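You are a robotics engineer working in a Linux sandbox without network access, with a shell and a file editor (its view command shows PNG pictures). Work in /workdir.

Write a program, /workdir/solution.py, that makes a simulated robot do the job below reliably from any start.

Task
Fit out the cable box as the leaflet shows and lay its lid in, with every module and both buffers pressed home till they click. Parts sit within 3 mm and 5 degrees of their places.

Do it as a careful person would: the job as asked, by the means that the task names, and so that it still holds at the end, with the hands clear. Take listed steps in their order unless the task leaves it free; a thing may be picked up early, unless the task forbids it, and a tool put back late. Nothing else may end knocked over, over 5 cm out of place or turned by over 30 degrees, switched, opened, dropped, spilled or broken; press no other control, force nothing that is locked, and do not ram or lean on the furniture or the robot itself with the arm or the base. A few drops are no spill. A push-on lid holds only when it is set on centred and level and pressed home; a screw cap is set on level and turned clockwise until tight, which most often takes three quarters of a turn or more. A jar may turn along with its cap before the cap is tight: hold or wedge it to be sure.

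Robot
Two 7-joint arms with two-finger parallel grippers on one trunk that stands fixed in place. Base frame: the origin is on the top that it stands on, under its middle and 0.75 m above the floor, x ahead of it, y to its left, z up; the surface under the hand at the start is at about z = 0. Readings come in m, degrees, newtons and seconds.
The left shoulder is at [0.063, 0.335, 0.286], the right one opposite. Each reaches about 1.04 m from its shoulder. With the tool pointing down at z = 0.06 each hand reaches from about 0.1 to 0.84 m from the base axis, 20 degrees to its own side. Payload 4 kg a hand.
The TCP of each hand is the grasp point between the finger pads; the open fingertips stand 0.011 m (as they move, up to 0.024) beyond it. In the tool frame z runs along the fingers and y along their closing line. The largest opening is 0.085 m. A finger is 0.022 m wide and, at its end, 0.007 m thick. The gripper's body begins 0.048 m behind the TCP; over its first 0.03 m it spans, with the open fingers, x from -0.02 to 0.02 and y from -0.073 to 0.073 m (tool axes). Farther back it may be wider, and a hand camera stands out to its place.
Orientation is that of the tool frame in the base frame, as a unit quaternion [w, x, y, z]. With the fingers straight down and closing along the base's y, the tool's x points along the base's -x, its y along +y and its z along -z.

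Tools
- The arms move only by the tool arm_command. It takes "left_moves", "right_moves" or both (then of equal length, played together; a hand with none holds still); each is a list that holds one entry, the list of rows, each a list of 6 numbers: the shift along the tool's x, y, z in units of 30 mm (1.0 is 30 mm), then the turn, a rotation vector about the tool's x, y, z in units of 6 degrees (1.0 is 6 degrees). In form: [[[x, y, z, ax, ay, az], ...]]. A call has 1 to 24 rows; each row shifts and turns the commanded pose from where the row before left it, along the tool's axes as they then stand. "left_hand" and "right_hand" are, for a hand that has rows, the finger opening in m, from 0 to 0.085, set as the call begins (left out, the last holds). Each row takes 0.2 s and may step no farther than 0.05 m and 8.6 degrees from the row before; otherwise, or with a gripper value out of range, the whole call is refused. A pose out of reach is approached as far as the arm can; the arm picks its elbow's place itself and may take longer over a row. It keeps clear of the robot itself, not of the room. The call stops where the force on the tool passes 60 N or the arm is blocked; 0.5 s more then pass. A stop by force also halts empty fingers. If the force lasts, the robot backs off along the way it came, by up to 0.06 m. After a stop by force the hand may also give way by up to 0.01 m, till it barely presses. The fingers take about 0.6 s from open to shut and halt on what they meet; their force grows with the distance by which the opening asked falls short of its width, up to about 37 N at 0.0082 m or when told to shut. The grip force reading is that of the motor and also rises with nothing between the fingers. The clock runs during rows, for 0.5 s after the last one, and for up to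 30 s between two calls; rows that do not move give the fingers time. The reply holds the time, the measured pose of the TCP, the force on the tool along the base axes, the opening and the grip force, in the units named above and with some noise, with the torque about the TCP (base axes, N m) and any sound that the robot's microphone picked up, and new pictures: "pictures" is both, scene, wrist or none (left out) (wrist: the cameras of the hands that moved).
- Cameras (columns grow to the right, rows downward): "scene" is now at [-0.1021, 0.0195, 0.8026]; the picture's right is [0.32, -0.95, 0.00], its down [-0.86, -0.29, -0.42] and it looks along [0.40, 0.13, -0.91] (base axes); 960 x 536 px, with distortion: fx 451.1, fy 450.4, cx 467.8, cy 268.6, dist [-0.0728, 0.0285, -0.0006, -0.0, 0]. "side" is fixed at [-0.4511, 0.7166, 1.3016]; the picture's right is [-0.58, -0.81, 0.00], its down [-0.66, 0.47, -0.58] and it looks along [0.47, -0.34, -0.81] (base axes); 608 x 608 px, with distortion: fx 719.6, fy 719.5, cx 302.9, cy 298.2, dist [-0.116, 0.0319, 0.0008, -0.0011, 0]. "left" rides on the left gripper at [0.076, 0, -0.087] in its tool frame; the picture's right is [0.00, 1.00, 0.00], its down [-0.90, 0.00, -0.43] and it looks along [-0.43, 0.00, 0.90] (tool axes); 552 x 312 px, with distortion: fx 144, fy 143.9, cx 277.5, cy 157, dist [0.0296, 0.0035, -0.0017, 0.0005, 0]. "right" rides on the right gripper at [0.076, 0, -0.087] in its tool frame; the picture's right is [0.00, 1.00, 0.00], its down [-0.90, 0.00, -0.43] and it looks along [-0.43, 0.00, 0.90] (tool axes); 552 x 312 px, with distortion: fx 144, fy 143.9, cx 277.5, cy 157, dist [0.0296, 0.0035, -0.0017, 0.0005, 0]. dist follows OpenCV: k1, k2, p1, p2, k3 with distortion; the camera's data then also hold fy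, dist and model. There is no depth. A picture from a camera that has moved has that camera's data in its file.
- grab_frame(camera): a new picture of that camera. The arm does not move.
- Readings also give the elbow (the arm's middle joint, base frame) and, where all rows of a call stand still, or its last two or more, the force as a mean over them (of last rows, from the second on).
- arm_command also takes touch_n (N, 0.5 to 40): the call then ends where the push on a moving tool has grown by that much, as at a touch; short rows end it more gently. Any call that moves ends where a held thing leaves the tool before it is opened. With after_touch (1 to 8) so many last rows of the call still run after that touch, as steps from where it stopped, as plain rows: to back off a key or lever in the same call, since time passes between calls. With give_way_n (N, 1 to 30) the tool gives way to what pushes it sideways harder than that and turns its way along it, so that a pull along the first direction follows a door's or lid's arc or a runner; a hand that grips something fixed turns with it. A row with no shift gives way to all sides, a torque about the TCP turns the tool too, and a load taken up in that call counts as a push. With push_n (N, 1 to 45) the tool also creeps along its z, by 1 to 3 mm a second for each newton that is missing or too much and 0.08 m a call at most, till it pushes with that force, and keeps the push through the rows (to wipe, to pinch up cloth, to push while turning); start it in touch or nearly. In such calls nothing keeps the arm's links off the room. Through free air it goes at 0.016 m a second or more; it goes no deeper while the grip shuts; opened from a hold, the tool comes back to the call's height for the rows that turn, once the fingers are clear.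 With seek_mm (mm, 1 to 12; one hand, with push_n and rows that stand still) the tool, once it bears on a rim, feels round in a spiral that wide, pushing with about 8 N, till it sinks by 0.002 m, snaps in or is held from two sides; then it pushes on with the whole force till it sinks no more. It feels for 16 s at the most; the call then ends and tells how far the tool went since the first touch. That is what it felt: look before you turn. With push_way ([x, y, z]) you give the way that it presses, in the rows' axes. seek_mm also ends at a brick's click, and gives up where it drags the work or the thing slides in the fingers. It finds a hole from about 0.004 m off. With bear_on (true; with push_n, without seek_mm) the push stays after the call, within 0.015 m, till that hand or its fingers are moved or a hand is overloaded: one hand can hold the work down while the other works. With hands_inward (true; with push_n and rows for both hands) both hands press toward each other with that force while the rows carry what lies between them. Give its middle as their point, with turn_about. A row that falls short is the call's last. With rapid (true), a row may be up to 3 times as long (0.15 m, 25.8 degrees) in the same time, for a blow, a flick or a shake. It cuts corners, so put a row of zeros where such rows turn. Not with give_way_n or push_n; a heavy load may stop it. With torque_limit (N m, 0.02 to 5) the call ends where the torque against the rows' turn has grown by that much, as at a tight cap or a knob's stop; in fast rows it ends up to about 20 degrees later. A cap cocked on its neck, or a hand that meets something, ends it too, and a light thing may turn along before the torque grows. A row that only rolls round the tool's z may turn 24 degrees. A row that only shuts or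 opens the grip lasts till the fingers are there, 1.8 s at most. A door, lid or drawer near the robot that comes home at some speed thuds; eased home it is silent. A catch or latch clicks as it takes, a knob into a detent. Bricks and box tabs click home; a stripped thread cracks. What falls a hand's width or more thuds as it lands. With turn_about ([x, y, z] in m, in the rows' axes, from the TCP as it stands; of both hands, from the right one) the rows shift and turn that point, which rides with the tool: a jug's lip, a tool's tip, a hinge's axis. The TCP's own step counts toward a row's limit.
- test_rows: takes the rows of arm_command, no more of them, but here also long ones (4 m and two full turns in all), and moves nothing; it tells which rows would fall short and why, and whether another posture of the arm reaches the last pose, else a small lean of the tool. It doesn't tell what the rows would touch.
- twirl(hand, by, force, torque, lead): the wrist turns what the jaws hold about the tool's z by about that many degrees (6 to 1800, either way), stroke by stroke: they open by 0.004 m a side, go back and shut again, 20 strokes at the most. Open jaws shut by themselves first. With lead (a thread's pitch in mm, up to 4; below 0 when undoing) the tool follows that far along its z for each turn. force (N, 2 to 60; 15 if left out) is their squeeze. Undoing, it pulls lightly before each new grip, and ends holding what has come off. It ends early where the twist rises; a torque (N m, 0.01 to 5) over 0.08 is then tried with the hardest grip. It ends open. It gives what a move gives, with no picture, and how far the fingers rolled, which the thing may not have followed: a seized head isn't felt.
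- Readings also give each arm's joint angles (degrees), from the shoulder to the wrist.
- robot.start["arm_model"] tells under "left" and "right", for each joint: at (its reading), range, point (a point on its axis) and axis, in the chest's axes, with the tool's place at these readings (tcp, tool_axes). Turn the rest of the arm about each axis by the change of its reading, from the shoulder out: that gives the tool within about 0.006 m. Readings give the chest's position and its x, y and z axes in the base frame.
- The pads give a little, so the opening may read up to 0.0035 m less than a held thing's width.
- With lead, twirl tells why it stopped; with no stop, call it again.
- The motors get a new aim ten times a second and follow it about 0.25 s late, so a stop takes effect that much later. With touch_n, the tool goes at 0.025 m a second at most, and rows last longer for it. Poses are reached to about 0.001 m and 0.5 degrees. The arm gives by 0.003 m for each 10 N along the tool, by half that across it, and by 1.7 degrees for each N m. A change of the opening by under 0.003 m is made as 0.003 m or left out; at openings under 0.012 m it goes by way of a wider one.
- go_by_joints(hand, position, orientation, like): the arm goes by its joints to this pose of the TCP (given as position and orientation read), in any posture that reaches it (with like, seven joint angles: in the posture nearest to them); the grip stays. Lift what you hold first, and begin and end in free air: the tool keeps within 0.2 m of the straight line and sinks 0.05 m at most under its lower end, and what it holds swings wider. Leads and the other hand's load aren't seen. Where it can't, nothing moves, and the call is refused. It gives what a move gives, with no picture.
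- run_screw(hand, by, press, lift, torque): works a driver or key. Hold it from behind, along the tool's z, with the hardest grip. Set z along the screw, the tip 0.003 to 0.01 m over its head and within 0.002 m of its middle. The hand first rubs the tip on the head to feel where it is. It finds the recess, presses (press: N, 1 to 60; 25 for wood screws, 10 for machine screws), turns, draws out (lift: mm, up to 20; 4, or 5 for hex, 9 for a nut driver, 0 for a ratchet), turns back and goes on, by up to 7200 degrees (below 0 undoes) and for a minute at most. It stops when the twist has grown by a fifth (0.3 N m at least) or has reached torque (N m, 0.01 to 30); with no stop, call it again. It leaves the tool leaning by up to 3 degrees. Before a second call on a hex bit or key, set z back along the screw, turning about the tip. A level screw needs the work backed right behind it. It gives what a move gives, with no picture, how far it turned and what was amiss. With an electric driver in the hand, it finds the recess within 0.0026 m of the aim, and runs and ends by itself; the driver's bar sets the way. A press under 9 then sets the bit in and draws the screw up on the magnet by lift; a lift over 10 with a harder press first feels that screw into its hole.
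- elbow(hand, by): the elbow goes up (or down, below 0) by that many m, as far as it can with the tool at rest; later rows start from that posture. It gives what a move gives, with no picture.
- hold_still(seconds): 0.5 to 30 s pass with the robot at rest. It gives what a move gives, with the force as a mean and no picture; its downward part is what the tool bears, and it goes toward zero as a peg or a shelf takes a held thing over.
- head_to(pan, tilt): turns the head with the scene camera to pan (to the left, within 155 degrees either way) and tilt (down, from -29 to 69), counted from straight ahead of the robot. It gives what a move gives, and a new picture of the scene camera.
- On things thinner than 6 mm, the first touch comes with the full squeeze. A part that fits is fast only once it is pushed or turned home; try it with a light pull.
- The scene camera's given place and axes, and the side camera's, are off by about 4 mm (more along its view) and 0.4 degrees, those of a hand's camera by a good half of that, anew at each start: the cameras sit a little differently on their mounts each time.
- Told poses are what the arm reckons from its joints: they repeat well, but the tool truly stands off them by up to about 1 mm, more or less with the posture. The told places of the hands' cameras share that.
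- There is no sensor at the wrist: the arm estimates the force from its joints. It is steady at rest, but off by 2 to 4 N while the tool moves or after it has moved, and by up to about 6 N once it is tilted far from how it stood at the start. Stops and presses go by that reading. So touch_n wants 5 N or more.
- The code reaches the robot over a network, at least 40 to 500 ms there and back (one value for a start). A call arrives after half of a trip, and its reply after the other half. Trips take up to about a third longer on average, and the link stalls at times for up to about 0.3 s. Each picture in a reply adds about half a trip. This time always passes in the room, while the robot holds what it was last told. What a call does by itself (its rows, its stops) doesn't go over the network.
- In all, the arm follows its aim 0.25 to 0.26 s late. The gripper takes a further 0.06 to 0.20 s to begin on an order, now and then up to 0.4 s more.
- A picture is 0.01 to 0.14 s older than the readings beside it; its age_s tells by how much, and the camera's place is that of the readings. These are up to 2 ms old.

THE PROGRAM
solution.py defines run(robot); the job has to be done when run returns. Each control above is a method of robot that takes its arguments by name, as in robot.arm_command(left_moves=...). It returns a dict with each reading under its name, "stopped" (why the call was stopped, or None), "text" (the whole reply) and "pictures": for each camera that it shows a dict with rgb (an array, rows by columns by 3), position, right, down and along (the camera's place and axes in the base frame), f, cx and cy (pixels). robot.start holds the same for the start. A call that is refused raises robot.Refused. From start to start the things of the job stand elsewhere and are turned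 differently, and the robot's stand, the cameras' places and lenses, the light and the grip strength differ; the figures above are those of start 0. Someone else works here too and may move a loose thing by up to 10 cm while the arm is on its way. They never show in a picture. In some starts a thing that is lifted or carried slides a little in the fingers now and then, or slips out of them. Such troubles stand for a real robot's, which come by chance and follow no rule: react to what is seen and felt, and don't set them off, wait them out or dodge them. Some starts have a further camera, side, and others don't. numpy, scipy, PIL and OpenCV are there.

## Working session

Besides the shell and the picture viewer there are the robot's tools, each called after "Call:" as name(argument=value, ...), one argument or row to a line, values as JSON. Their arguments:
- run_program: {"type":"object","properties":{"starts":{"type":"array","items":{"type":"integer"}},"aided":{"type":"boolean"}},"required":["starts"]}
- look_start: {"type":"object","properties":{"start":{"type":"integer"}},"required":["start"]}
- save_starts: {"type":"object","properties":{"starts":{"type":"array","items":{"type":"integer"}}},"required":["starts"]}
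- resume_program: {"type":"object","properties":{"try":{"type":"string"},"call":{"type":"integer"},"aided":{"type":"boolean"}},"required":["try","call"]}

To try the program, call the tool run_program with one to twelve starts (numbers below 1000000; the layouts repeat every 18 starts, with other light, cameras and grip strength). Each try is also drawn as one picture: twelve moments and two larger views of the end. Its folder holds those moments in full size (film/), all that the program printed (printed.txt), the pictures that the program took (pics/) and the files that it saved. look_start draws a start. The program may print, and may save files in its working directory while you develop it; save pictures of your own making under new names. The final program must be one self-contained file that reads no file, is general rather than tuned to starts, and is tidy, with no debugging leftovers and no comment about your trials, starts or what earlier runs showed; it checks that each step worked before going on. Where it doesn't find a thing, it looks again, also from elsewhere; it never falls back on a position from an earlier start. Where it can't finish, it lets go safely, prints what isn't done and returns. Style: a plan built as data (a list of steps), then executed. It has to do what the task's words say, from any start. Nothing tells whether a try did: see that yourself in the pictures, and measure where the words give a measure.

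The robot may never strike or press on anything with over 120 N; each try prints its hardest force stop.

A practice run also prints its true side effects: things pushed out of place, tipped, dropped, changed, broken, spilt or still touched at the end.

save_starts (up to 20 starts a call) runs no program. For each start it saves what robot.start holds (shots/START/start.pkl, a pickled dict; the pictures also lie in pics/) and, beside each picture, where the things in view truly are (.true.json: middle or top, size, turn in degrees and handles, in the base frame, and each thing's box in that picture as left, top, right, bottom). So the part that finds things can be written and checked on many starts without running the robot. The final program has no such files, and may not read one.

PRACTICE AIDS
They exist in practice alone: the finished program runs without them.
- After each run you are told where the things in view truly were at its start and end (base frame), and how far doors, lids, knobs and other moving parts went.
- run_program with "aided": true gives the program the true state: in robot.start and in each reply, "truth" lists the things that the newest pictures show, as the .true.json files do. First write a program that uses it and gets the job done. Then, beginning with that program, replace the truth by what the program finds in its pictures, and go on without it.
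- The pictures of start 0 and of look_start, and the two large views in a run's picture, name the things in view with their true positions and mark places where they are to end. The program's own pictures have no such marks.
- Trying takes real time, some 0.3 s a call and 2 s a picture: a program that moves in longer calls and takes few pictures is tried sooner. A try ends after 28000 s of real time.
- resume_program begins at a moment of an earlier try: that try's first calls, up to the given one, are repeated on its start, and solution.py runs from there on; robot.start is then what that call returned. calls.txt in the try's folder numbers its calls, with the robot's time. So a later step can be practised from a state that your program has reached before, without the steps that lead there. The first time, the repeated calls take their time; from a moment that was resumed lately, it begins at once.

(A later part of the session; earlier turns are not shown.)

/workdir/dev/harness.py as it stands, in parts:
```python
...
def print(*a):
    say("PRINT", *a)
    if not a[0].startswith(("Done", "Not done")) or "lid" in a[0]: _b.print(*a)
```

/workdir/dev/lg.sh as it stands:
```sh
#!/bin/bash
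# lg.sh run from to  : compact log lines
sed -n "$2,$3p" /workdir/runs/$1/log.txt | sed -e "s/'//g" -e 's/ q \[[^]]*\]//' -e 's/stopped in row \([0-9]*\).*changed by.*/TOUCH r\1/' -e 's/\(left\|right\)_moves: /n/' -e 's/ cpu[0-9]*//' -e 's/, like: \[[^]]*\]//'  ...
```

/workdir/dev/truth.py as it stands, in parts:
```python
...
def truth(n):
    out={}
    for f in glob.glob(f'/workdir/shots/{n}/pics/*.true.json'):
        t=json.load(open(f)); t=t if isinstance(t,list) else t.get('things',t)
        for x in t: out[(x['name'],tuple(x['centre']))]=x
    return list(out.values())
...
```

```bash
cd /workdir && dev/lg.sh 018_start29 304 420 150
```

```text
STEP click the charger into bay 4 call 189
c190 t489 go_ {hand: right} (402.1 227.7 634.3 -91.5 73.1) F [-0.6, -1.9, -0.9] w57.5
c191 t492 go_ {hand: right} (123.1 -218.8 1276.8 -160.6 28.0) F [0.1, -0.6, -1.7] w57.5
c192 t496 go_ {hand: left} (160.9 -118.8 1173.1 -248.5 48.1) F [-3.3, 2.3, -4.4] w0.0
c193 t499 go_ {hand: left} (240.3 -466.1 602.1 -262.2 66.1) F [0.2, 2.1, -4.9] w0.0
c194 t502 go_ {hand: left} (203.6 -305.8 68.3 -269.9 0.0) F [2.4, -0.8, -1.6] w0.0
c195 t502 arm {n1, pictures: wrist} (203.6 -305.9 68.5 -269.9 0.0) F [2.4, -0.8, -1.7] w0.0 v49
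c196 t509 go_ {hand: left} (197.1 -341.6 76.1 -149.7 20.1) F [2.8, 1.1, -2.4] w0.0
c197 t510 arm {n1, pictures: wrist} (197.0 -341.6 76.2 -149.9 20.1) F [2.7, 1.1, -2.4] w0.0 v50
note charger (202.8 -336.8 -8.8 -63.8 0.0) sup 0.77 shown 148 score 0.65 ok
move charger left SEAT take 0.1 (202.8 -336.8 32.8 -243.8 0.0) op65 give 0.2 (298.7 -166.4 40.8 -236.5 0.0) op57 0.4s
c198 t512 arm {n1, left_hand: 0.065} (197.0 -341.6 76.1 -149.9 20.1) F [2.8, 1.1, -2.4] w65.6
c199 t516 go_ {hand: left} (202.6 -337.3 99.4 -243.6 0.1) F [0.8, -1.0, -1.5] w65.6
c201 t518 arm {n1, pictures: wrist} (202.8 -337.3 99.4 -243.5 0.1) F [0.8, -1.0, -1.6] w65.6 v51
note charger (203.6 -336.4 -8.8 -63.8 0.0) sup 0.85 shown 57 score 0.00 ok
c202 t519 arm {n1} (203.6 -336.5 98.2 -244.0 0.1) F [0.7, -0.9, -1.2] w65.6
c203 t523 arm {n12, touch_n: 6} (202.8 -336.1 39.0 -244.1 0.4) F [1.1, 0.7, 0.3] w65.6
c204 t524 arm {n3, touch_n: 6} (203.9 -336.5 32.9 -243.5 0.2) F [0.6, 0.3, -0.4] w65.6
c205 t526 arm {n1, left_hand: 0.0} (203.8 -336.5 32.6 -243.5 0.1) F [0.7, -0.2, 0.0] w44.9
c206 t527 arm {n2} (203.7 -336.3 39.1 -243.5 0.1) F [0.9, 0.1, -0.7] w44.9
c207 t529 arm {n5} (202.9 -336.4 99.0 -243.5 0.2) F [1.1, 0.3, -1.8] w44.9
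c208 t531 go_ {hand: left} (298.6 -166.2 122.9 -236.7 0.1) F [1.2, -0.2, -0.8] w44.9
c210 t532 arm {n1, pictures: wrist} (298.3 -166.5 122.4 -236.7 0.1) F [1.0, -0.2, -1.0] w44.9 v52
note charger (298.8 -166.9 83.2 -236.5 2.5) sup 0.73 shown 79 score 0.00 ok
hold [-0.2 -0.2 -2.4] [-0.   2.4 -0.2]
note box (257.3 -126.9 -8.8 -56.1 0.0) sup 0.91 shown 305 score 0.00 ok
c211 t536 arm {n13, touch_n: 6} (298.8 -166.6 60.3 -236.2 2.6) F [0.7, -0.2, -3.0] w44.9
c212 t537 arm {n1, pictures: wrist} (298.7 -166.4 60.2 -236.2 2.5) F [1.1, 0.0, -3.2] w44.9 v53
note charger (297.9 -165.5 20.7 -236.0 0.2) sup 0.73 shown 79 score 0.00 ok
hold [-0.2  0.  -2. ] [-0.   2.4 -0.2]
note box (257.2 -127.4 -8.8 -56.1 0.0) sup 0.81 shown 403 score 0.00 ok
c213 t538 arm {n1, touch_n: 6} (298.7 -167.8 61.1 -236.2 2.7) F [1.3, -0.3, -3.5] w44.9
c214 t541 arm {n18, touch_n: 6} (298.9 -167.5 47.0 -236.2 2.7) F [2.7, -0.2, -1.3] w44.9  TOUCH r11
c215 t542 arm {n9, touch_n: 6} (298.9 -167.5 46.3 -236.2 2.6) F [1.9, -0.1, -2.4] w44.9  TOUCH r5
c216 t546 arm {n18, touch_n: 25} (298.6 -167.6 41.3 -236.2 2.0) F [0.9, -0.2, 0.0] w44.9 [heard: snap] TOUCH r15
entered True [ 0.6 -0.1  2.6]
c217 t548 arm {n1, left_hand: 0.057} (298.7 -167.6 41.2 -236.2 2.0) F [1.4, -0.7, -0.5] w57.5
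c218 t549 arm {n4} (298.9 -167.7 62.7 -236.2 2.0) F [0.4, -0.3, -2.6] w57.5
c219 t551 arm {n6} (298.4 -167.1 122.4 -236.2 0.3) F [1.7, 0.1, -2.5] w57.5
c220 t553 go_ {hand: left} (281.8 -139.7 76.4 -240.0 0.2) F [1.7, -1.1, 0.2] w57.5
c221 t554 arm {n1, pictures: wrist} (281.9 -139.8 76.5 -239.8 0.3) F [1.7, -1.1, 0.0] w57.5 v54
c222 t559 go_ {hand: left} (293.7 -174.0 83.3 -120.1 20.2) F [0.3, -0.1, -2.0] w57.5
c223 t560 arm {n1, pictures: wrist} (293.6 -174.0 83.2 -120.1 20.2) F [0.3, -0.1, -1.9] w57.5 v55
note box (256.9 -128.1 -8.8 -55.9 0.0) sup 0.69 shown 829 score 0.00 ok
note charger (297.9 -166.3 1.9 -236.2 2.2) sup 0.76 shown 140 score 0.54 ok
misfit charger aside 0.6 high 2.6 askew 2.2
c224 t562 arm {n1, left_hand: 0.033} (293.6 -174.0 83.2 -120.1 20.2) F [0.3, 0.0, -2.0] w32.3
c225 t567 go_ {hand: left} (298.9 -167.8 131.9 -236.4 2.3) F [1.5, -1.7, -0.9] w32.3
c227 t571 arm {n14, touch_n: 6} (299.1 -168.5 65.4 -235.8 1.9) F [1.4, 1.0, -0.7] w32.3
c228 t573 arm {n10, touch_n: 6} (298.8 -168.2 56.8 -235.8 1.9) F [1.7, 0.9, 0.1] w32.3  TOUCH r10
c229 t575 arm {n5, touch_n: 6} (298.8 -168.3 56.8 -235.8 1.9) F [1.9, 0.5, -0.6] w32.3  TOUCH r4
c230 t578 arm {n18, touch_n: 25} (298.6 -168.2 56.6 -235.8 1.7) F [1.3, 1.3, -0.3] w32.3  TOUCH r13
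c231 t581 arm {n18, touch_n: 40} (298.3 -168.7 56.6 -235.8 1.8) F [1.3, 1.9, 1.9] w32.3  TOUCH r12
c232 t582 arm {n3} (298.8 -168.1 71.5 -235.8 1.8) F [0.2, -0.5, -1.9] w32.3
c233 t584 arm {n6} (299.5 -168.1 131.7 -236.2 2.2) F [2.2, -0.4, -1.5] w32.3
c234 t586 go_ {hand: left} (282.9 -139.7 78.9 -239.9 0.3) F [1.4, -0.2, -1.9] w32.3
c235 t587 arm {n1, pictures: wrist} (282.9 -139.8 78.8 -239.9 0.3) F [1.4, -0.3, -1.8] w32.3 v56
c236 t593 go_ {hand: left} (294.2 -174.2 86.1 -120.3 20.0) F [0.7, -0.9, -2.4] w32.3
c237 t594 arm {n1, pictures: wrist} (294.1 -174.2 86.2 -120.3 20.0) F [0.8, -0.9, -2.4] w32.3 v57
note box (256.9 -128.2 -8.8 -55.9 0.0) sup 0.69 shown 788 score 0.00 ok
note charger (297.9 -166.3 1.9 -236.8 2.2) sup 0.79 shown 139 score 0.57 ok
misfit charger aside 0.7 high 2.6 askew 2.3
c238 t595 arm {n1, left_hand: 0.033} (294.1 -174.2 86.1 -120.3 20.0) F [0.7, -1.1, -2.4] w32.3
c239 t600 go_ {hand: left} (298.8 -167.8 132.2 -236.9 2.3) F [0.9, 0.4, -1.5] w32.3
c241 t604 arm {n14, touch_n: 6} (299.1 -168.5 65.3 -236.7 1.9) F [3.1, -2.4, -1.1] w32.3
c242 t606 arm {n10, touch_n: 6} (298.8 -168.3 56.8 -236.7 1.9) F [2.2, 0.2, -0.3] w32.3  TOUCH r9
c243 t608 arm {n5, touch_n: 6} (298.8 -168.5 56.8 -236.7 1.8) F [2.6, 0.1, -0.2] w32.3  TOUCH r4
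c244 t611 arm {n18, touch_n: 25} (298.7 -168.4 56.5 -236.7 1.5) F [2.1, 1.0, 0.5] w32.6  TOUCH r13
c245 t614 arm {n18, touch_n: 40} (298.6 -169.0 56.3 -236.7 2.0) F [1.4, 1.6, 1.5] w32.6  TOUCH r12
c246 t616 arm {n3} (299.0 -167.8 71.2 -236.8 1.9) F [1.9, -1.0, -1.2] w32.3
c247 t618 arm {n6} (299.7 -168.5 131.9 -236.9 2.4) F [-0.5, -1.0, -1.6] w32.3
c248 t620 go_ {hand: left} (283.0 -139.9 78.6 -240.1 0.3) F [-0.9, 0.2, -1.4] w32.3
c249 t620 arm {n1, pictures: wrist} (282.9 -140.0 78.7 -240.1 0.3) F [-1.0, 0.1, -1.4] w32.3 v58
c250 t626 go_ {hand: left} (294.0 -173.5 85.8 -120.3 20.1) F [2.0, -0.7, -2.4] w32.3
c251 t627 arm {n1, pictures: wrist} (294.5 -173.7 86.7 -120.0 20.1) F [1.2, -0.8, -2.2] w32.3 v59
note box (257.0 -128.1 -8.8 -55.9 0.0) sup 0.67 shown 789 score 0.00 ok
note charger (297.9 -165.8 1.9 -236.8 2.2) sup 0.76 shown 139 score 0.59 ok
misfit charger aside 0.8 high 2.6 askew 2.4
move charger left SEAT take 0.3 (298.9 -167.0 43.4 -236.8 2.2) op57 give 0.2 (297.8 -166.9 40.8 -235.9 0.0) op57 0.4s
c252 t629 arm {n1, left_hand: 0.057} (294.4 -173.6 86.5 -120.0 20.0) F [1.1, -0.7, -2.2] w57.5
c253 t634 go_ {hand: left} (298.6 -166.8 124.7 -236.7 2.1) F [2.3, -0.2, -2.6] w57.5
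c255 t635 arm {n1, pictures: wrist} (298.4 -166.9 124.8 -236.7 2.1) F [2.3, -0.2, -2.5] w57.5 v60
note charger (299.0 -165.9 1.9 -236.5 2.2) sup 0.88 shown 57 score 0.00 ok
c256 t636 arm {n1} (299.8 -167.1 125.8 -236.7 2.1) F [0.2, 0.7, -2.2] w57.5
c257 t640 arm {n13, touch_n: 6} (300.1 -167.3 65.7 -236.7 2.3) F [0.2, 0.2, -2.1] w57.5
c258 t642 arm {n8, touch_n: 6} (299.8 -167.5 42.8 -236.2 2.3) F [1.8, 0.9, 0.0] w57.5
c259 t644 arm {n1, left_hand: 0.0} (299.4 -168.0 43.8 -236.3 2.1) F [0.1, -1.7, -0.5] w44.9
c260 t646 arm {n4} (299.9 -167.8 65.6 -236.2 2.1) F [1.5, -0.5, -2.0] w44.9 [heard: pop]
c261 t647 arm {n5} (298.9 -167.2 124.9 -236.9 2.4) F [1.7, -0.3, 0.4] w44.9
c262 t649 go_ {hand: left} (298.1 -166.6 123.0 -235.9 0.2) F [0.9, -0.2, -2.7] w44.9
c264 t650 arm {n1, pictures: wrist} (297.9 -166.8 122.7 -235.9 0.1) F [0.9, -0.2, -2.6] w44.9 v61
note charger (298.5 -167.5 81.1 -235.9 4.2) sup 0.74 shown 79 score 0.00 ok
hold [-0.3  0.   0.1] [-0.   4.2 -0. ]
note box (257.6 -127.3 -8.8 -56.0 0.0) sup 0.91 shown 310 score 0.00 ok
c265 t653 arm {n12, touch_n: 6} (300.1 -167.6 62.3 -236.0 4.4) F [-0.4, -0.5, -0.5] w44.9
c266 t654 arm {n1, pictures: wrist} (299.6 -167.6 62.4 -236.1 4.2) F [-0.2, -0.2, -0.9] w44.9 v62
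note charger (298.1 -166.0 20.8 -235.9 0.5) sup 0.69 shown 80 score 0.00 ok
```

```bash
cd /workdir && dev/lg.sh 018_start24 689 820 150
```

```text
STEP click a buffer into the left hole call 433
c434 t1086 go_ {hand: left} (108.1 -37.6 349.2 -23.7 0.1) F [-0.5, -0.2, 0.3] w38.1
c435 t1090 go_ {hand: left} (82.4 -238.0 54.8 -59.9 20.2) F [-1.7, -0.9, -1.1] w38.1
c436 t1092 arm {n1, pictures: wrist} (82.6 -237.8 54.9 -59.8 20.1) F [-1.6, -0.8, -1.1] w38.1 v97
c437 t1096 go_ {hand: left} (143.8 -30.3 349.4 -15.4 0.0) F [-0.1, -1.3, -0.7] w38.1
c438 t1107 go_ {hand: left} (83.2 -218.9 90.3 -150.0 19.9) F [-0.6, -0.9, -1.6] w38.1
c439 t1108 arm {n1, pictures: wrist} (83.3 -218.8 90.3 -150.0 19.9) F [-0.7, -0.9, -1.6] w38.1 v98
note buffer (82.4 -223.2 -2.4 -177.7 90.0) sup 0.72 shown 0 score 0.73 ok
move buffer right SEAT take 3.9 (51.2 -224.4 13.8 -177.7 60.0) op32 give 1.5 (143.9 -98.7 65.3 -162.8 30.0) op20 7.9s
c440 t1118 arm {n1, right_hand: 0.032} (25.5 -206.4 1276.6 -44.4 28.2) F [2.1, 4.6, -0.7] w32.3
c441 t1122 go_ {hand: left} (138.7 -31.3 349.7 -171.2 0.2) F [-1.4, -1.4, -0.6] w38.1
c442 t1125 go_ {hand: left} (188.4 -199.6 810.4 -182.5 76.1) F [-4.2, -2.2, -2.1] w38.1
c443 t1127 go_ {hand: left} (91.6 205.9 1277.4 19.2 28.1) F [-4.0, -4.5, 0.3] w38.1
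c444 t1130 go_ {hand: right} (-42.9 -252.7 1277.2 -10.4 27.8) F [0.5, 2.6, 2.0] w32.3
c445 t1134 go_ {hand: right} (-439.3 -7.4 921.9 -37.1 83.4) F [2.0, 2.3, 1.1] w32.3
c446 t1137 go_ {hand: right} (-516.9 -3.0 417.0 43.5 42.0) F [1.2, 3.2, 2.1] w32.3
c447 t1141 go_ {hand: right} (-295.5 -138.3 98.4 -250.7 13.3) F [1.1, 2.7, 0.6] w32.3
c448 t1143 go_ {hand: right} (-140.3 -198.8 58.9 -210.4 37.0) F [-0.8, 4.0, 1.1] w32.3
c449 t1145 go_ {hand: right} (-0.4 -227.0 90.3 -177.9 60.2) F [-0.9, 4.2, 0.2] w32.3
c450 t1147 go_ {hand: right} (-0.3 -226.6 49.5 -178.0 60.3) F [-0.4, 4.1, 0.6] w32.3
c452 t1148 arm {n1, pictures: wrist} (-0.4 -226.6 49.8 -178.0 60.2) F [-0.2, 4.2, 0.7] w32.3 v99
note buffer (81.0 -223.3 -2.4 -172.3 90.0) sup 0.90 shown 0 score 0.90 ok
c453 t1149 arm {n1} (-1.7 -229.9 49.7 -172.0 59.7) F [-0.2, 3.2, -0.3] w32.3
c454 t1153 arm {n12, touch_n: 6} (50.7 -227.1 19.5 -172.1 60.2) F [-1.4, 3.2, 2.6] w32.3
c455 t1155 arm {n13, touch_n: 6} (50.1 -226.9 12.0 -172.2 60.2) F [0.4, 4.1, 3.4] w32.8  TOUCH r9
c456 t1157 arm {n8, touch_n: 6} (49.9 -226.9 12.0 -172.2 60.2) F [0.0, 4.3, 2.5] w32.8  TOUCH r3
c457 t1158 arm {n1} (49.8 -228.2 13.1 -172.3 60.1) F [-0.1, 4.2, 0.6] w32.3
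c458 t1159 arm {n1, right_hand: 0.0} (49.8 -228.2 13.0 -172.3 60.1) F [-0.1, 4.5, 0.5] w11.7
c459 t1161 arm {n2} (49.9 -227.8 20.6 -172.3 60.1) F [-0.4, 3.4, -0.2] w11.7
c460 t1162 arm {n5} (-0.6 -226.4 49.9 -177.6 59.9) F [-0.2, 3.6, 0.7] w11.7
c go_by_joints {hand: right} REFUSED the robot refused go_by_joints: it found no way there; nothing moved
c go_by_joints {hand: right} REFUSED the robot refused go_by_joints: it found no way there; nothing moved
c461 t1167 go_ {hand: right} (-21.3 -212.9 94.8 -228.1 50.4) F [1.2, 3.9, 2.0] w11.7
c462 t1170 go_ {hand: right} (-44.9 -209.4 135.4 53.0 37.0) F [-0.9, 2.8, 2.2] w11.7
c463 t1176 go_ {hand: right} (-105.1 -204.0 226.6 -56.8 0.3) F [-0.7, 3.4, 1.0] w11.7
c464 t1179 go_ {hand: right} (14.9 -127.0 226.0 -97.0 0.2) F [-1.1, 3.4, 0.3] w11.7
c465 t1182 go_ {hand: right} (173.0 -89.0 129.3 -162.6 30.1) F [-0.2, 3.4, 1.4] w11.7
c467 t1184 arm {n1, pictures: wrist} (172.7 -89.0 129.4 -162.6 30.1) F [-0.5, 3.5, 1.4] w11.7 v100
note buffer (157.1 -93.9 100.0 17.4 0.1) sup 0.76 shown 15 score 0.00 ok
hold [-0.9 -0.  -1.5] [ 0.   0.1 -0. ]
note frame (247.7 -166.3 34.2 -43.1 0.0) sup 0.71 shown 363 score 0.00 ok
c468 t1187 arm {n13, touch_n: 6} (144.5 -98.1 74.7 -163.1 30.1) F [0.3, 2.4, 1.2] w11.7
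c469 t1188 arm {n1, pictures: wrist} (144.7 -98.1 75.0 -163.1 30.1) F [0.2, 2.4, 1.2] w11.7 v101
note buffer (129.0 -102.9 41.9 16.9 0.5) sup 0.68 shown 12 score 0.00 ok
hold [ 1.  -0.1  1.7] [ 0.  -0.3 -0. ]
note frame (247.9 -166.5 34.2 -43.1 0.0) sup 0.82 shown 360 score 0.00 ok
c470 t1190 arm {n1, touch_n: 6} (144.7 -99.0 79.7 -163.3 29.6) F [0.1, 2.9, 0.0] w11.7
c471 t1193 arm {n11, touch_n: 6} (143.5 -99.1 69.1 -163.4 29.7) F [0.1, 3.1, 1.7] w12.3  TOUCH r10
c472 t1194 arm {n4, touch_n: 6} (143.6 -99.2 69.1 -163.4 29.7) F [0.1, 1.7, 3.4] w12.3  TOUCH r3
c473 t1197 arm {n18, touch_n: 25} (144.0 -98.8 67.6 -163.3 30.0) F [-1.1, 1.9, 1.6] w12.3 [heard: snap] TOUCH r10
entered True [-0.4 -0.7  0.3]
c474 t1199 arm {n1, right_hand: 0.02} (143.9 -98.8 67.7 -163.3 29.3) F [-1.0, 3.3, 2.3] w19.6
c475 t1200 arm {n2} (143.7 -98.8 76.7 -163.3 29.3) F [1.4, 2.8, 0.5] w19.6
c476 t1202 arm {n6} (173.3 -89.7 129.0 -162.9 29.8) F [0.3, 2.5, 0.7] w19.6
c477 t1204 go_ {hand: right} (120.3 -117.3 100.2 -119.9 20.1) F [-0.4, 2.6, 0.9] w19.6
c478 t1206 arm {n1, pictures: wrist} (120.5 -117.2 100.3 -120.1 20.1) F [-0.4, 2.9, 0.9] w19.6 v102
c479 t1209 go_ {hand: right} (142.7 -111.5 100.3 -30.0 19.9) F [0.1, 2.5, 0.7] w19.6
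c480 t1210 arm {n1, pictures: wrist} (142.8 -111.5 100.2 -30.1 19.9) F [0.2, 2.5, 0.6] w19.6 v103
note frame (248.7 -165.6 34.2 -42.8 0.0) sup 0.79 shown 886 score 0.00 ok
note buffer (129.0 -103.3 34.2 39.0 0.0) sup 0.77 shown 46 score 0.47 ok
misfit buffer aside 0.7 high -0.0 askew 6.9
c481 t1212 arm {n1, right_hand: 0.0} (142.8 -111.5 100.2 -30.1 19.9) F [0.3, 2.4, 0.7] w0.0
c482 t1215 go_ {hand: right} (132.2 -95.4 149.0 -111.2 15.1) F [0.1, 2.9, -1.8] w0.0
c484 t1219 arm {n14, touch_n: 6} (131.6 -95.8 82.1 -110.6 15.2) F [0.3, 1.7, 1.2] w0.0
c485 t1222 arm {n10, touch_n: 6} (131.7 -95.4 75.1 -110.6 15.2) F [0.5, 3.4, -0.1] w0.0  TOUCH r8
c486 t1223 arm {n6, touch_n: 6} (131.8 -95.2 75.0 -110.6 15.0) F [-0.4, 3.9, 0.2] w0.0  TOUCH r4
c487 t1226 arm {n18, touch_n: 25} (131.8 -95.3 75.0 -110.6 15.1) F [-0.7, 2.2, 1.8] w0.0  TOUCH r9
c488 t1228 arm {n18, touch_n: 40} (131.8 -95.3 74.9 -110.6 15.2) F [0.1, 2.1, 2.6] w0.0  TOUCH r9
c489 t1230 arm {n3} (131.7 -95.6 88.7 -110.6 15.0) F [0.2, 2.6, -1.0] w0.0
c490 t1232 arm {n6} (131.9 -96.2 149.6 -111.1 14.8) F [-0.6, 2.1, 0.7] w0.0
c491 t1234 go_ {hand: right} (120.8 -117.8 99.9 -119.8 20.0) F [-1.1, 3.3, -0.6] w0.0
c492 t1235 arm {n1, pictures: wrist} (121.0 -117.4 100.3 -119.8 19.9) F [-1.2, 3.5, -0.7] w0.0 v104
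c493 t1238 go_ {hand: right} (143.0 -111.4 100.0 -30.1 20.0) F [0.9, 2.4, 1.1] w0.0
c494 t1239 arm {n1, pictures: wrist} (143.1 -111.5 99.9 -30.2 20.0) F [0.8, 2.3, 1.0] w0.0 v105
note frame (248.5 -165.7 34.2 -42.8 0.0) sup 0.80 shown 900 score 0.00 ok
note buffer (129.0 -103.3 34.2 39.9 0.0) sup 0.87 shown 45 score 0.54 ok
misfit buffer aside 0.4 high -0.0 askew 7.3
c495 t1241 arm {n1, right_hand: 0.0} (143.1 -111.5 99.9 -30.2 20.0) F [0.8, 2.5, 1.0] w0.0
c496 t1244 go_ {hand: right} (131.5 -94.7 148.7 -110.1 15.0) F [-0.6, 2.0, 0.6] w0.0
c498 t1248 arm {n14, touch_n: 6} (131.5 -95.2 83.6 -110.0 15.1) F [-2.1, 2.2, -1.1] w0.0
c499 t1250 arm {n10, touch_n: 6} (131.8 -94.8 75.2 -110.0 15.0) F [0.6, 2.2, 1.4] w0.0  TOUCH r8
c500 t1252 arm {n5, touch_n: 6} (131.8 -95.0 75.2 -110.0 15.0) F [0.3, 2.1, 1.0] w0.0  TOUCH r3
c501 t1254 arm {n18, touch_n: 25} (131.9 -94.7 75.1 -110.0 15.0) F [-0.6, 1.7, 2.6] w0.0  TOUCH r9
c502 t1257 arm {n18, touch_n: 40} (131.7 -94.8 75.0 -110.0 15.1) F [-0.5, 3.2, 3.8] w0.0  TOUCH r9
c503 t1258 arm {n3} (131.4 -95.6 88.5 -110.0 15.0) F [1.6, 2.5, -0.8] w0.0
c504 t1260 arm {n6} (132.2 -95.5 149.2 -110.0 14.9) F [-1.3, 2.1, -2.6] w0.0
c505 t1262 go_ {hand: right} (120.1 -117.9 99.4 -119.9 20.3) F [0.9, 2.5, 2.5] w0.0
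c506 t1263 arm {n1, pictures: wrist} (120.1 -117.5 99.9 -119.8 20.2) F [0.5, 2.5, 2.6] w0.0 v106
c507 t1266 go_ {hand: right} (143.0 -111.7 100.1 -29.8 20.0) F [0.0, 2.4, -1.2] w0.0
c508 t1267 arm {n1, pictures: wrist} (143.1 -111.7 99.9 -29.9 20.0) F [0.1, 2.2, -1.0] w0.0 v107
note frame (248.5 -165.7 34.2 -42.8 0.0) sup 0.81 shown 897 score 0.00 ok
note buffer (129.0 -103.3 34.2 38.6 0.0) sup 0.86 shown 47 score 0.54 ok
misfit buffer aside 0.5 high -0.0 askew 6.4
move buffer right SEAT take 1.5 (143.9 -96.8 65.3 -156.4 30.0) op20 give 1.5 (144.9 -98.2 65.3 -162.8 30.0) op20 1.4s
c509 t1271 arm {n1, right_hand: 0.02} (143.1 -111.7 100.0 -29.9 20.0) F [0.0, 2.3, -1.1] w20.0
c510 t1275 go_ {hand: right} (171.3 -84.6 128.5 -156.7 30.0) F [0.1, 3.1, 0.1] w20.0
c512 t1276 arm {n1, pictures: wrist} (171.0 -84.7 129.2 -156.6 30.0) F [1.2, 2.1, 0.1] w20.0 v108
c513 t1277 arm {n1} (171.2 -84.8 129.1 -156.3 30.2) F [-0.2, 1.4, -0.9] w20.0
c514 t1281 arm {n12, touch_n: 6} (144.3 -96.4 77.3 -156.3 29.6) F [0.7, 3.0, 0.1] w20.0
c515 t1282 arm {n4, touch_n: 6} (144.0 -97.4 64.9 -156.3 30.3) F [-0.6, 2.7, 2.2] w20.0
c516 t1284 arm {n1, right_hand: 0.0} (143.8 -96.9 65.0 -156.3 30.3) F [-0.6, 4.3, 2.0] w12.3
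c517 t1285 arm {n3} (143.7 -97.3 76.5 -156.4 30.5) F [-2.5, 2.6, -1.6] w12.3
c518 t1287 arm {n6} (171.5 -84.8 129.8 -156.6 29.9) F [-0.3, 2.5, -2.2] w12.3
c519 t1289 go_ {hand: right} (173.9 -89.3 129.2 -162.8 29.9) F [-2.0, 1.5, -1.4] w12.3
c521 t1290 arm {n1, pictures: wrist} (173.6 -89.1 129.2 -162.6 29.9) F [-1.9, 1.6, -1.5] w12.3 v109
note buffer (158.1 -94.0 98.1 17.4 0.1) sup 0.48 shown 16 score 0.00 ok
hold [-0.   0.  -0.1] [ 0. -0. -0.]
note frame (248.4 -168.2 34.2 -46.0 0.0) sup 0.15 shown 370 score 0.00 REJECTED
c522 t1291 arm {n1} (173.7 -89.1 128.8 -163.1 30.3) F [-0.6, 1.8, -2.0] w12.3
PRINT While trying to click a buffer into the left hole: the box is not where it was.
c523 t1327 go_ {hand: right} (386.9 -243.8 161.1 -90.2 0.0) F [-1.7, 3.7, -1.5] w12.3
c524 t1328 arm {n1, pictures: wrist} (386.9 -243.8 161.0 -90.2 0.0) F [-1.8, 3.6, -1.4] w12.3 v110
```

```bash
cd /workdir && grep -n -E "^ (note|cal)" runs/018_start30/log.txt | head -32 | cut -c1-200; dev/lg.sh 018_start30 100 236 130 | grep -v " go_ " | tail -62
```

```text
57: note box (296.7 -287.1 -10.9 | yaw 37.6 tilt 0.0) sup 0.63 shown 1857 score 0.49 ok
58: cal h -8.6 {'right': [-0.58, -2.72, 1.7, 0.25, 0.09, 0.09], 'left': [4.2, 2.86, 2.4, 1.27, -0.76, 0.13]}
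59: note frame (221.2 89.4 -8.6 | yaw -37.1 tilt 0.0) sup 0.87 shown 2056 score 0.67 ok
60: cal h -8.0 {'right': [-0.5, -2.56, 1.25, 0.25, 0.09, 0.08], 'left': [5.11, 0.87, -0.37, 0.04, -0.05, -0.27]}
61: note lid (581.3 -171.3 -8.0 | yaw -44.1 tilt 0.0) sup 0.88 shown 748 score 0.74 ok
62: cal h -7.2 {'right': [-0.59, -2.47, 0.51, 0.19, 0.1, 0.08], 'left': [4.73, 0.9, -1.16, -0.02, 0.01, -0.22]}
63: note switch (528.0 -606.0 -7.2 | yaw -61.3 tilt 0.0) sup 0.94 shown 186 score 0.70 ok
64: note charger (403.7 -530.3 -7.2 | yaw 7.9 tilt 0.0) sup 0.83 shown 142 score 0.53 ok
65: note buffer holder (114.0 31.3 -7.2 | yaw -38.6 tilt 0.0) sup 0.93 shown 97 score 0.50 ok
66: note socket (491.1 -309.4 -7.2 | yaw -143.6 tilt 0.0) sup 0.85 shown 139 score 0.66 ok
67: note socket (426.4 -411.4 -7.2 | yaw -78.1 tilt 0.0) sup 0.93 shown 127 score 0.59 ok
68: note grommet (251.5 -101.6 -7.2 | yaw 2.9 tilt 0.0) sup 0.85 shown 76 score 0.58 ok
69: note grommet (-158.5 150.0 -7.2 | yaw 80.5 tilt 0.0) sup 0.80 shown 97 score 0.55 ok
70: note data module (605.8 -400.6 -7.2 | yaw 64.0 tilt 0.0) sup 0.89 shown 145 score 0.66 ok
78: note buffer (153.9 -404.2 -0.8 | yaw 72.6 tilt 90.0) sup 0.15 shown 0 score 0.14 REJECTED
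91: note buffer (124.1 -298.0 -0.8 | yaw 67.9 tilt 90.0) sup 0.11 shown 0 score 0.11 REJECTED
108: note buffer (-27.6 -355.2 -0.8 | yaw -20.7 tilt 90.0) sup 0.17 shown 0 score 0.16 REJECTED
124: note buffer (-26.6 -53.2 -0.8 | yaw -183.2 tilt 90.0) sup 0.17 shown 0 score 0.16 REJECTED
143: note buffer (165.0 -388.3 -0.8 | yaw -196.9 tilt 90.0) sup 0.13 shown 0 score 0.13 REJECTED
157: note buffer (123.3 -287.9 -0.8 | yaw -67.6 tilt 90.0) sup 0.08 shown 0 score 0.07 REJECTED
174: note buffer (-6.7 -355.5 -0.8 | yaw -248.9 tilt 90.0) sup 0.20 shown 0 score 0.15 REJECTED
190: note buffer (-27.9 -54.9 -0.8 | yaw -187.9 tilt 90.0) sup 0.20 shown 0 score 0.19 REJECTED
199: cal h -7.2 {'right': [-0.54, -2.56, 0.52, 0.17, 0.09, 0.08], 'left': [4.78, 1.12, -1.72, -0.01, 0.06, -0.21]}
213: note switch (527.8 -606.0 -7.2 | yaw -61.7 tilt 0.0) sup 0.89 shown 165 score 0.75 ok
220: note switch (526.9 -606.6 -7.2 | yaw -61.6 tilt 0.0) sup 0.98 shown 83 score 0.00 ok
231: note switch (224.0 -373.3 75.0 | yaw -142.5 tilt 0.3) sup 0.86 shown 83 score 0.00 ok
233: note box (298.8 -290.2 -7.2 | yaw 37.4 tilt 0.0) sup 0.27 shown 707 score 0.00 REJECTED
252: note box (352.7 -277.6 -7.2 | yaw 37.6 tilt 0.0) sup 0.94 shown 2534 score 0.73 ok
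259: note box (352.7 -277.3 -7.2 | yaw 37.6 tilt 0.0) sup 0.92 shown 966 score 0.72 ok
266: note box (352.6 -277.4 -7.2 | yaw 37.6 tilt 0.0) sup 0.92 shown 845 score 0.00 ok
267: note switch (353.8 -301.6 155.7 | yaw -179.9 tilt 9.7) sup 0.55 shown 155 score 0.36 REJECTED
290: note switch (246.5 -285.6 15.1 | yaw -50.2 tilt 90.0) sup 0.29 shown 57 score 0.18 REJECTED

c67 t187 arm {n1, pictures: wrist} (-20.3 -358.6 57.9 29.8 45.1) F [-2.8, 1.1, 0.5] w85.3 v23
note buffer (-27.6 -355.2 -0.8 -20.7 90.0) sup 0.17 shown 0 score 0.16 REJECTED
c75 t207 arm {n1, pictures: wrist} (-33.4 -68.2 92.0 89.9 20.0) F [-0.3, -0.6, 0.8] w85.3 v24
c80 t228 arm {n1, pictures: wrist} (-113.3 -57.7 48.0 -179.8 44.8) F [-0.8, -2.1, 2.7] w85.3 v25
note buffer (-26.6 -53.2 -0.8 -183.2 90.0) sup 0.17 shown 0 score 0.16 REJECTED
c87 t269 arm {n1, pictures: wrist} (198.0 -366.9 77.3 30.0 20.1) F [0.4, 2.9, 1.7] w85.3 v26
c96 t290 arm {n1, pictures: wrist} (158.9 -400.5 57.2 -240.1 44.9) F [-3.8, -1.6, 0.0] w85.3 v27
note buffer (165.0 -388.3 -0.8 -196.9 90.0) sup 0.13 shown 0 score 0.13 REJECTED
c103 t306 arm {n1, pictures: wrist} (236.9 -259.9 61.4 -270.0 0.5) F [-0.7, -1.1, 6.2] w85.3 v28
c107 t316 arm {n1, pictures: wrist} (131.0 -210.7 48.1 90.0 44.8) F [0.2, 0.0, 1.2] w85.3 v29
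note buffer (123.3 -287.9 -0.8 -67.6 90.0) sup 0.08 shown 0 score 0.07 REJECTED
c111 t325 arm {n1, pictures: wrist} (-37.2 -206.8 93.2 30.3 20.0) F [0.8, 0.7, 0.5] w85.3 v30
c121 t348 arm {n1, pictures: wrist} (-20.0 -359.7 57.5 30.1 45.0) F [-2.4, 0.6, -1.2] w85.3 v31
note buffer (-6.7 -355.5 -0.8 -248.9 90.0) sup 0.20 shown 0 score 0.15 REJECTED
c129 t367 arm {n1, pictures: wrist} (-34.4 -68.5 91.6 -269.8 19.8) F [-0.2, 0.3, -0.6] w85.3 v32
c134 t387 arm {n1, pictures: wrist} (-113.6 -57.6 47.8 -180.3 44.8) F [-0.4, -1.1, 0.7] w85.3 v33
note buffer (-27.9 -54.9 -0.8 -187.9 90.0) sup 0.20 shown 0 score 0.19 REJECTED
c135 t389 arm {n1, left_hand: 0.0} (-113.9 -57.4 47.6 -180.0 44.8) F [-1.9, -2.1, 2.9] w0.0
c138 t403 arm {n14, touch_n: 6} (-255.4 -41.2 41.6 14.6 15.1) F [-1.9, -0.6, 2.3] w0.0
c139 t407 arm {n24, touch_n: 6} (-255.6 -41.0 18.8 14.6 15.1) F [-1.9, -0.8, 2.3] w0.0  TOUCH r20
c140 t409 arm {n9, touch_n: 6} (-255.6 -40.9 18.8 14.6 15.1) F [-1.4, -0.7, 2.3] w0.0  TOUCH r4
c141 t410 arm {n5} (-255.7 -42.0 48.1 14.6 15.0) F [-1.1, -0.6, 0.9] w0.0
c142 t412 arm {n5} (-255.3 -41.1 107.3 15.1 14.9) F [-0.9, 0.0, 1.9] w0.0
cal h -7.2 {right: [-0.54, -2.56, 0.52, 0.17, 0.09, 0.08], left: [4.78, 1.12, -1.72, -0.01, 0.06, -0.21]}
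STEP click the switch into bay 1 call 142
c150 t434 arm {n1, pictures: wrist} (501.3 -590.9 70.0 -210.0 0.2) F [-0.9, -1.0, 0.0] w85.3 v34
c152 t440 arm {n1, pictures: wrist} (535.2 -602.6 77.0 30.0 19.8) F [-2.7, 0.2, -0.4] w85.3 v35
note switch (527.8 -606.0 -7.2 -61.7 0.0) sup 0.89 shown 165 score 0.75 ok
move switch right SEAT take 0.8 (534.2 -602.5 32.5 -151.7 30.0) op65 give 1.8 (210.2 -354.5 40.5 -232.4 30.0) op65 0.2s
c153 t442 arm {n1, right_hand: 0.065} (535.2 -602.6 77.0 30.0 19.8) F [-2.7, 0.2, -0.4] w65.3
c156 t450 arm {n1, pictures: wrist} (533.9 -602.7 98.3 -151.8 30.0) F [-1.0, -0.7, -0.1] w65.3 v36
note switch (526.9 -606.6 -7.2 -61.6 0.0) sup 0.98 shown 83 score 0.00 ok
c157 t451 arm {n1} (534.0 -603.9 98.4 -151.4 30.0) F [-0.3, 0.0, 0.0] w65.3
c158 t454 arm {n12, touch_n: 6} (532.9 -602.8 38.6 -151.4 30.1) F [-0.1, -2.0, 0.4] w65.3
c159 t455 arm {n3, touch_n: 6} (533.7 -603.0 32.0 -151.9 30.1) F [-0.4, -1.2, -0.9] w65.3
c160 t457 arm {n1, right_hand: 0.0} (533.9 -603.1 32.3 -151.8 29.9) F [-1.3, -1.1, 0.3] w45.2
c161 t458 arm {n2} (534.0 -603.0 38.9 -151.8 29.8) F [-0.3, -0.9, -1.2] w45.2
c162 t460 arm {n5} (533.9 -601.9 98.7 -151.9 30.1) F [-0.5, -1.4, -1.2] w45.2
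c165 t465 arm {n1, pictures: wrist} (228.7 -379.1 114.1 -232.4 30.0) F [-1.7, -1.0, -0.1] w45.2 v37
note switch (224.0 -373.3 75.0 -142.5 0.3) sup 0.86 shown 83 score 0.00 ok
hold [-0.4  0.  -0.4] [-0.  -0.2  0. ]
note box (298.8 -290.2 -7.2 37.4 0.0) sup 0.27 shown 707 score 0.00 REJECTED
c166 t466 arm {n1} (228.6 -377.9 115.1 -232.4 30.0) F [-1.3, -1.2, -0.4] w45.2
PRINT While trying to click the switch into bay 1: the box is not where it was.
```

```bash
cd /workdir && for r in 18 20 23 24 29; do grep -E "^ cal" runs/018_start$r/log.txt | tail -1; sed -n '1,/^STEP/p' runs/018_start$r/log.txt | grep "   view" | awk '{print $3}' | sort | uniq -c | tr '\n' ' '; echo; done; grep -h -o "heard: [a-z ,]*" runs/01[78]*/log.txt | sort | uniq -c; grep -h seek_mm runs/018*/log.txt | sed 's/.*w[0-9.]* //' | sed 's/[0-9.]\+/N/g' | sort | uniq -c
```

```text
 cal h 0.2 {'right': [0.72, 1.22, -1.99, -0.28, 0.07, 0.2], 'left': [1.53, 3.06, -2.85, -0.14, 0.06, -0.18]}
     11 left       5 right       2 scene       2 side 
 cal h -0.9 {'right': [4.16, 0.59, -0.32, -0.02, 0.14, 0.03], 'left': [0.48, 2.63, -1.8, 0.21, -0.11, -0.26]}
      5 left       9 right       2 scene       2 side 
 cal h -6.7 {'right': [0.87, 2.36, 0.93, -0.1, -0.02, -0.11], 'left': [0.18, -0.33, -1.67, -0.38, -0.14, -0.15]}
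      5 left      11 right       2 scene       2 side 
 cal h -8.8 {'right': [1.23, -0.09, -3.24, 0.03, 0.13, -0.18], 'left': [1.19, -0.41, -6.65, -0.15, -0.01, -0.06]}
      5 left      11 right       2 scene       2 side 
 cal h -8.8 {'right': [-1.01, 2.6, 0.8, 0.1, 0.55, -0.36], 'left': [-0.18, 1.4, -1.5, 0.22, 0.2, -0.08]}
      6 left      18 right       2 scene       2 side 
      5 heard: pop
     48 heard: snap
     17   []
     30 the measured one']
```

```bash
cd /workdir/dev && cat truth.py vis.py | head -60; python - <<'E'
from truth import *
for n in range(18):
    try: t=truth(n)
    except Exception as e: print(n,'-'); continue
    print(n,[(k[:8],(np.array(v['centre'])*1000).round().astype(int).tolist()) for k,v in t.items() if 'buf' in k or 'box' in k] if isinstance(t,dict) else t[:1])
E
```

```text
import json,glob,pickle
def start(n): return pickle.load(open(f'/workdir/shots/{n}/start.pkl','rb'))
def truth(n):
    out={}
    for f in glob.glob(f'/workdir/shots/{n}/pics/*.true.json'):
        t=json.load(open(f)); t=t if isinstance(t,list) else t.get('things',t)
        for x in t: out[(x['name'],tuple(x['centre']))]=x
    return list(out.values())
ALL=list(range(21))+[22,27,36,37,38]
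import numpy as np, cv2, pickle
def project(pic,P):
    P=np.asarray(P,float)-pic['position']
    z=P@np.asarray(pic['along']); x=P@np.asarray(pic['right'])/z; y=P@np.asarray(pic['down'])/z
    k1,k2,p1,p2,k3=pic['dist']; r2=x*x+y*y; k=1+k1*r2+k2*r2*r2+k3*r2**3
    xd=x*k+2*p1*x*y+p2*(r2+2*x*x); yd=y*k+p1*(r2+2*y*y)+2*p2*x*y
    u=pic['f']*xd+pic['cx']; v=pic['fy']*yd+pic['cy']
    bad=(z<=0.01)|(r2>8)
    return np.stack([np.where(bad,-1e3,u),np.where(bad,-1e3,v)],-1)
def rect(pic,c,ex,ey,w,h,res):
    U,V=np.meshgrid((np.arange(int(w/res))+.5)*res-w/2,(np.arange(int(h/res))+.5)*res-h/2)
    P=np.asarray(c)+U[...,None]*np.asarray(ex)+V[...,None]*np.asarray(ey)
    uv=project(pic,P).astype(np.float32)
    return cv2.remap(pic['rgb'],uv[...,0],uv[...,1],cv2.INTER_CUBIC),uv
def enh(im,g=0.6):
    im=im.astype(float); im=im/np.percentile(im.reshape(-1,3),95,axis=0)*0.85
    return (255*np.clip(im,0,1)**g).astype(np.uint8)
def sheet(ims,cols,path='dev/a.png'):
    h=max(i.shape[0] for i in ims); w=max(i.shape[1] for i in ims)
    rows=-(-len(ims)//cols); o=np.zeros((rows*h,cols*w,3),np.uint8)
    for k,i in enumerate(ims):
        if i.ndim==2: i=np.dstack([i]*3)
        o[k//cols*h:k//cols*h+i.shape[0],k%cols*w:k%cols*w+i.shape[1]]=i
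    cv2.imwrite(path,o[:,:,::-1])
def crop(pic,P,r=40,z=5,g=0.6,label=None):
    u,v=project(pic,P)
    M=np.array([[z,0,z*(r-u)],[0,z,z*(r-v)]],float)
    o=cv2.warpAffine(enh(pic['rgb'],g),M,(int(2*r*z),int(2*r*z)),flags=cv2.INTER_CUBIC)
    if label is not None: cv2.putText(o,str(label),(3,16),0,0.55,(255,255,0),1)
    return o
def gridview(pic,c,yaw,z,x0,x1,y0,y1,res=0.0002,g=0.7,step=10):
    a=np.radians(yaw); ex=np.array([np.cos(a),np.sin(a),0]); ey=np.array([-np.sin(a),np.cos(a),0])
    cc=np.array([c[0],c[1],z])+ex*(x0+x1)/2000+ey*(y0+y1)/2000
    p=dict(pic); p['rgb']=enh(pic['rgb'],g)
    im,_=rect(p,cc,ex,-ey,(x1-x0)/1000,(y1-y0)/1000,res)
    for x in range(-(-x0//step)*step,x1,step):
        u=int((x-x0)/1000/res); cv2.putText(im,str(x),(u-10,10),0,0.35,(255,0,0),1)
        for y in range(-(-y0//step)*step,y1,step):
            v=int((y1-y)/1000/res); cv2.circle(im,(u,v),1,(255,0,0),-1)
            if x==-(-x0//step)*step: cv2.putText(im,str(y),(0,v+4),0,0.35,(255,0,0),1)
    return im
0 [{'name': 'cable box', 'centre': [0.196, 0.121, 0.029], 'size': [0.32, 0.125, 0.058], 'yaw': -90.0, 'tilt': 0, 'foot_top_z': [0.0, 0.058], 'box': [-43, -27, 192, 31]}]
1 []
2 [{'name': 'cable box', 'centre': [0.322, -0.23, 0.029], 'size': [0.32, 0.125, 0.058], 'yaw': -40.0, 'tilt': 0, 'foot_top_z': [0.0, 0.058], 'box': [55, -14, 208, 97]}]
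3 [{'name': 'cable box', 'centre': [0.203, -0.135, 0.02], 'size': [0.32, 0.125, 0.058], 'yaw': -46.0, 'tilt': 0, 'foot_top_z': [-0.009, 0.049], 'box': [123, -7, 294, 121]}]
4 [{'name': 'cable box', 'centre': [0.214, -0.392, 0.02], 'size': [0.32, 0.125, 0.058], 'yaw': -134.0, 'tilt': 0, 'foot_top_z': [-0.009, 0.049], 'box': [85, -10, 171, 37]}]
5 [{'name': 'cable box', 'centre': [0.29, -0.154, 0.022], 'size': [0.32, 0.125, 0.058], 'yaw': -51.0, 'tilt': 0, 'foot_top_z': [-0.007, 0.051], 'box': [151, -5, 293, 144]}]
6 [{'name': 'cable box', 'centre': [0.249, -0.17, 0.02], 'size': [0.32, 0.125, 0.058], 'yaw': -42.0, 'tilt': 0, 'foot_top_z': [-0.009, 0.049], 'box': [142, -5, 280, 135]}]
7 [{'name': 'cable box', 'centre': [0.239, -0.14, 0.027], 'size': [0.32, 0.125, 0.058], 'yaw': -47.0, 'tilt': 0, 'foot_top_z': [-0.002, 0.056], 'box': [134, -6, 324, 137]}]
8 []
9 [{'name': 'cable box', 'centre': [0.152, 0.066, 0.022], 'size': [0.32, 0.125, 0.058], 'yaw': 97.0, 'tilt': 0, 'foot_top_z': [-0.007, 0.051], 'box': [131, -6, 169, 2]}]
10 []
11 [{'name': 'cable box', 'centre': [0.257, -0.128, 0.02], 'size': [0.32, 0.125, 0.058], 'yaw': -56.0, 'tilt': 0, 'foot_top_z': [-0.009, 0.049], 'box': [169, -4, 333, 95]}]
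12 [{'name': 'cable box', 'centre': [0.3, -0.291, 0.022], 'size': [0.32, 0.125, 0.058], 'yaw': 38.0, 'tilt': 0, 'foot_top_z': [-0.007, 0.051], 'box': [60, -13, 212, 86]}]
13 []
14 [{'name': 'cable box', 'centre': [0.179, 0.135, 0.028], 'size': [0.32, 0.125, 0.058], 'yaw': 84.0, 'tilt': 0, 'foot_top_z': [-0.001, 0.057]}]
15 [{'name': 'cable box', 'centre': [0.293, -0.203, 0.025], 'size': [0.32, 0.125, 0.058], 'yaw': -43.0, 'tilt': 0, 'foot_top_z': [-0.004, 0.054], 'box': [85, -10, 227, 81]}]
16 []
17 [{'name': 'cable box', 'centre': [0.243, -0.163, 0.024], 'size': [0.32, 0.125, 0.058], 'yaw': -38.0, 'tilt': 0, 'foot_top_z': [-0.005, 0.053], 'box': [151, -5, 302, 143]}]
```

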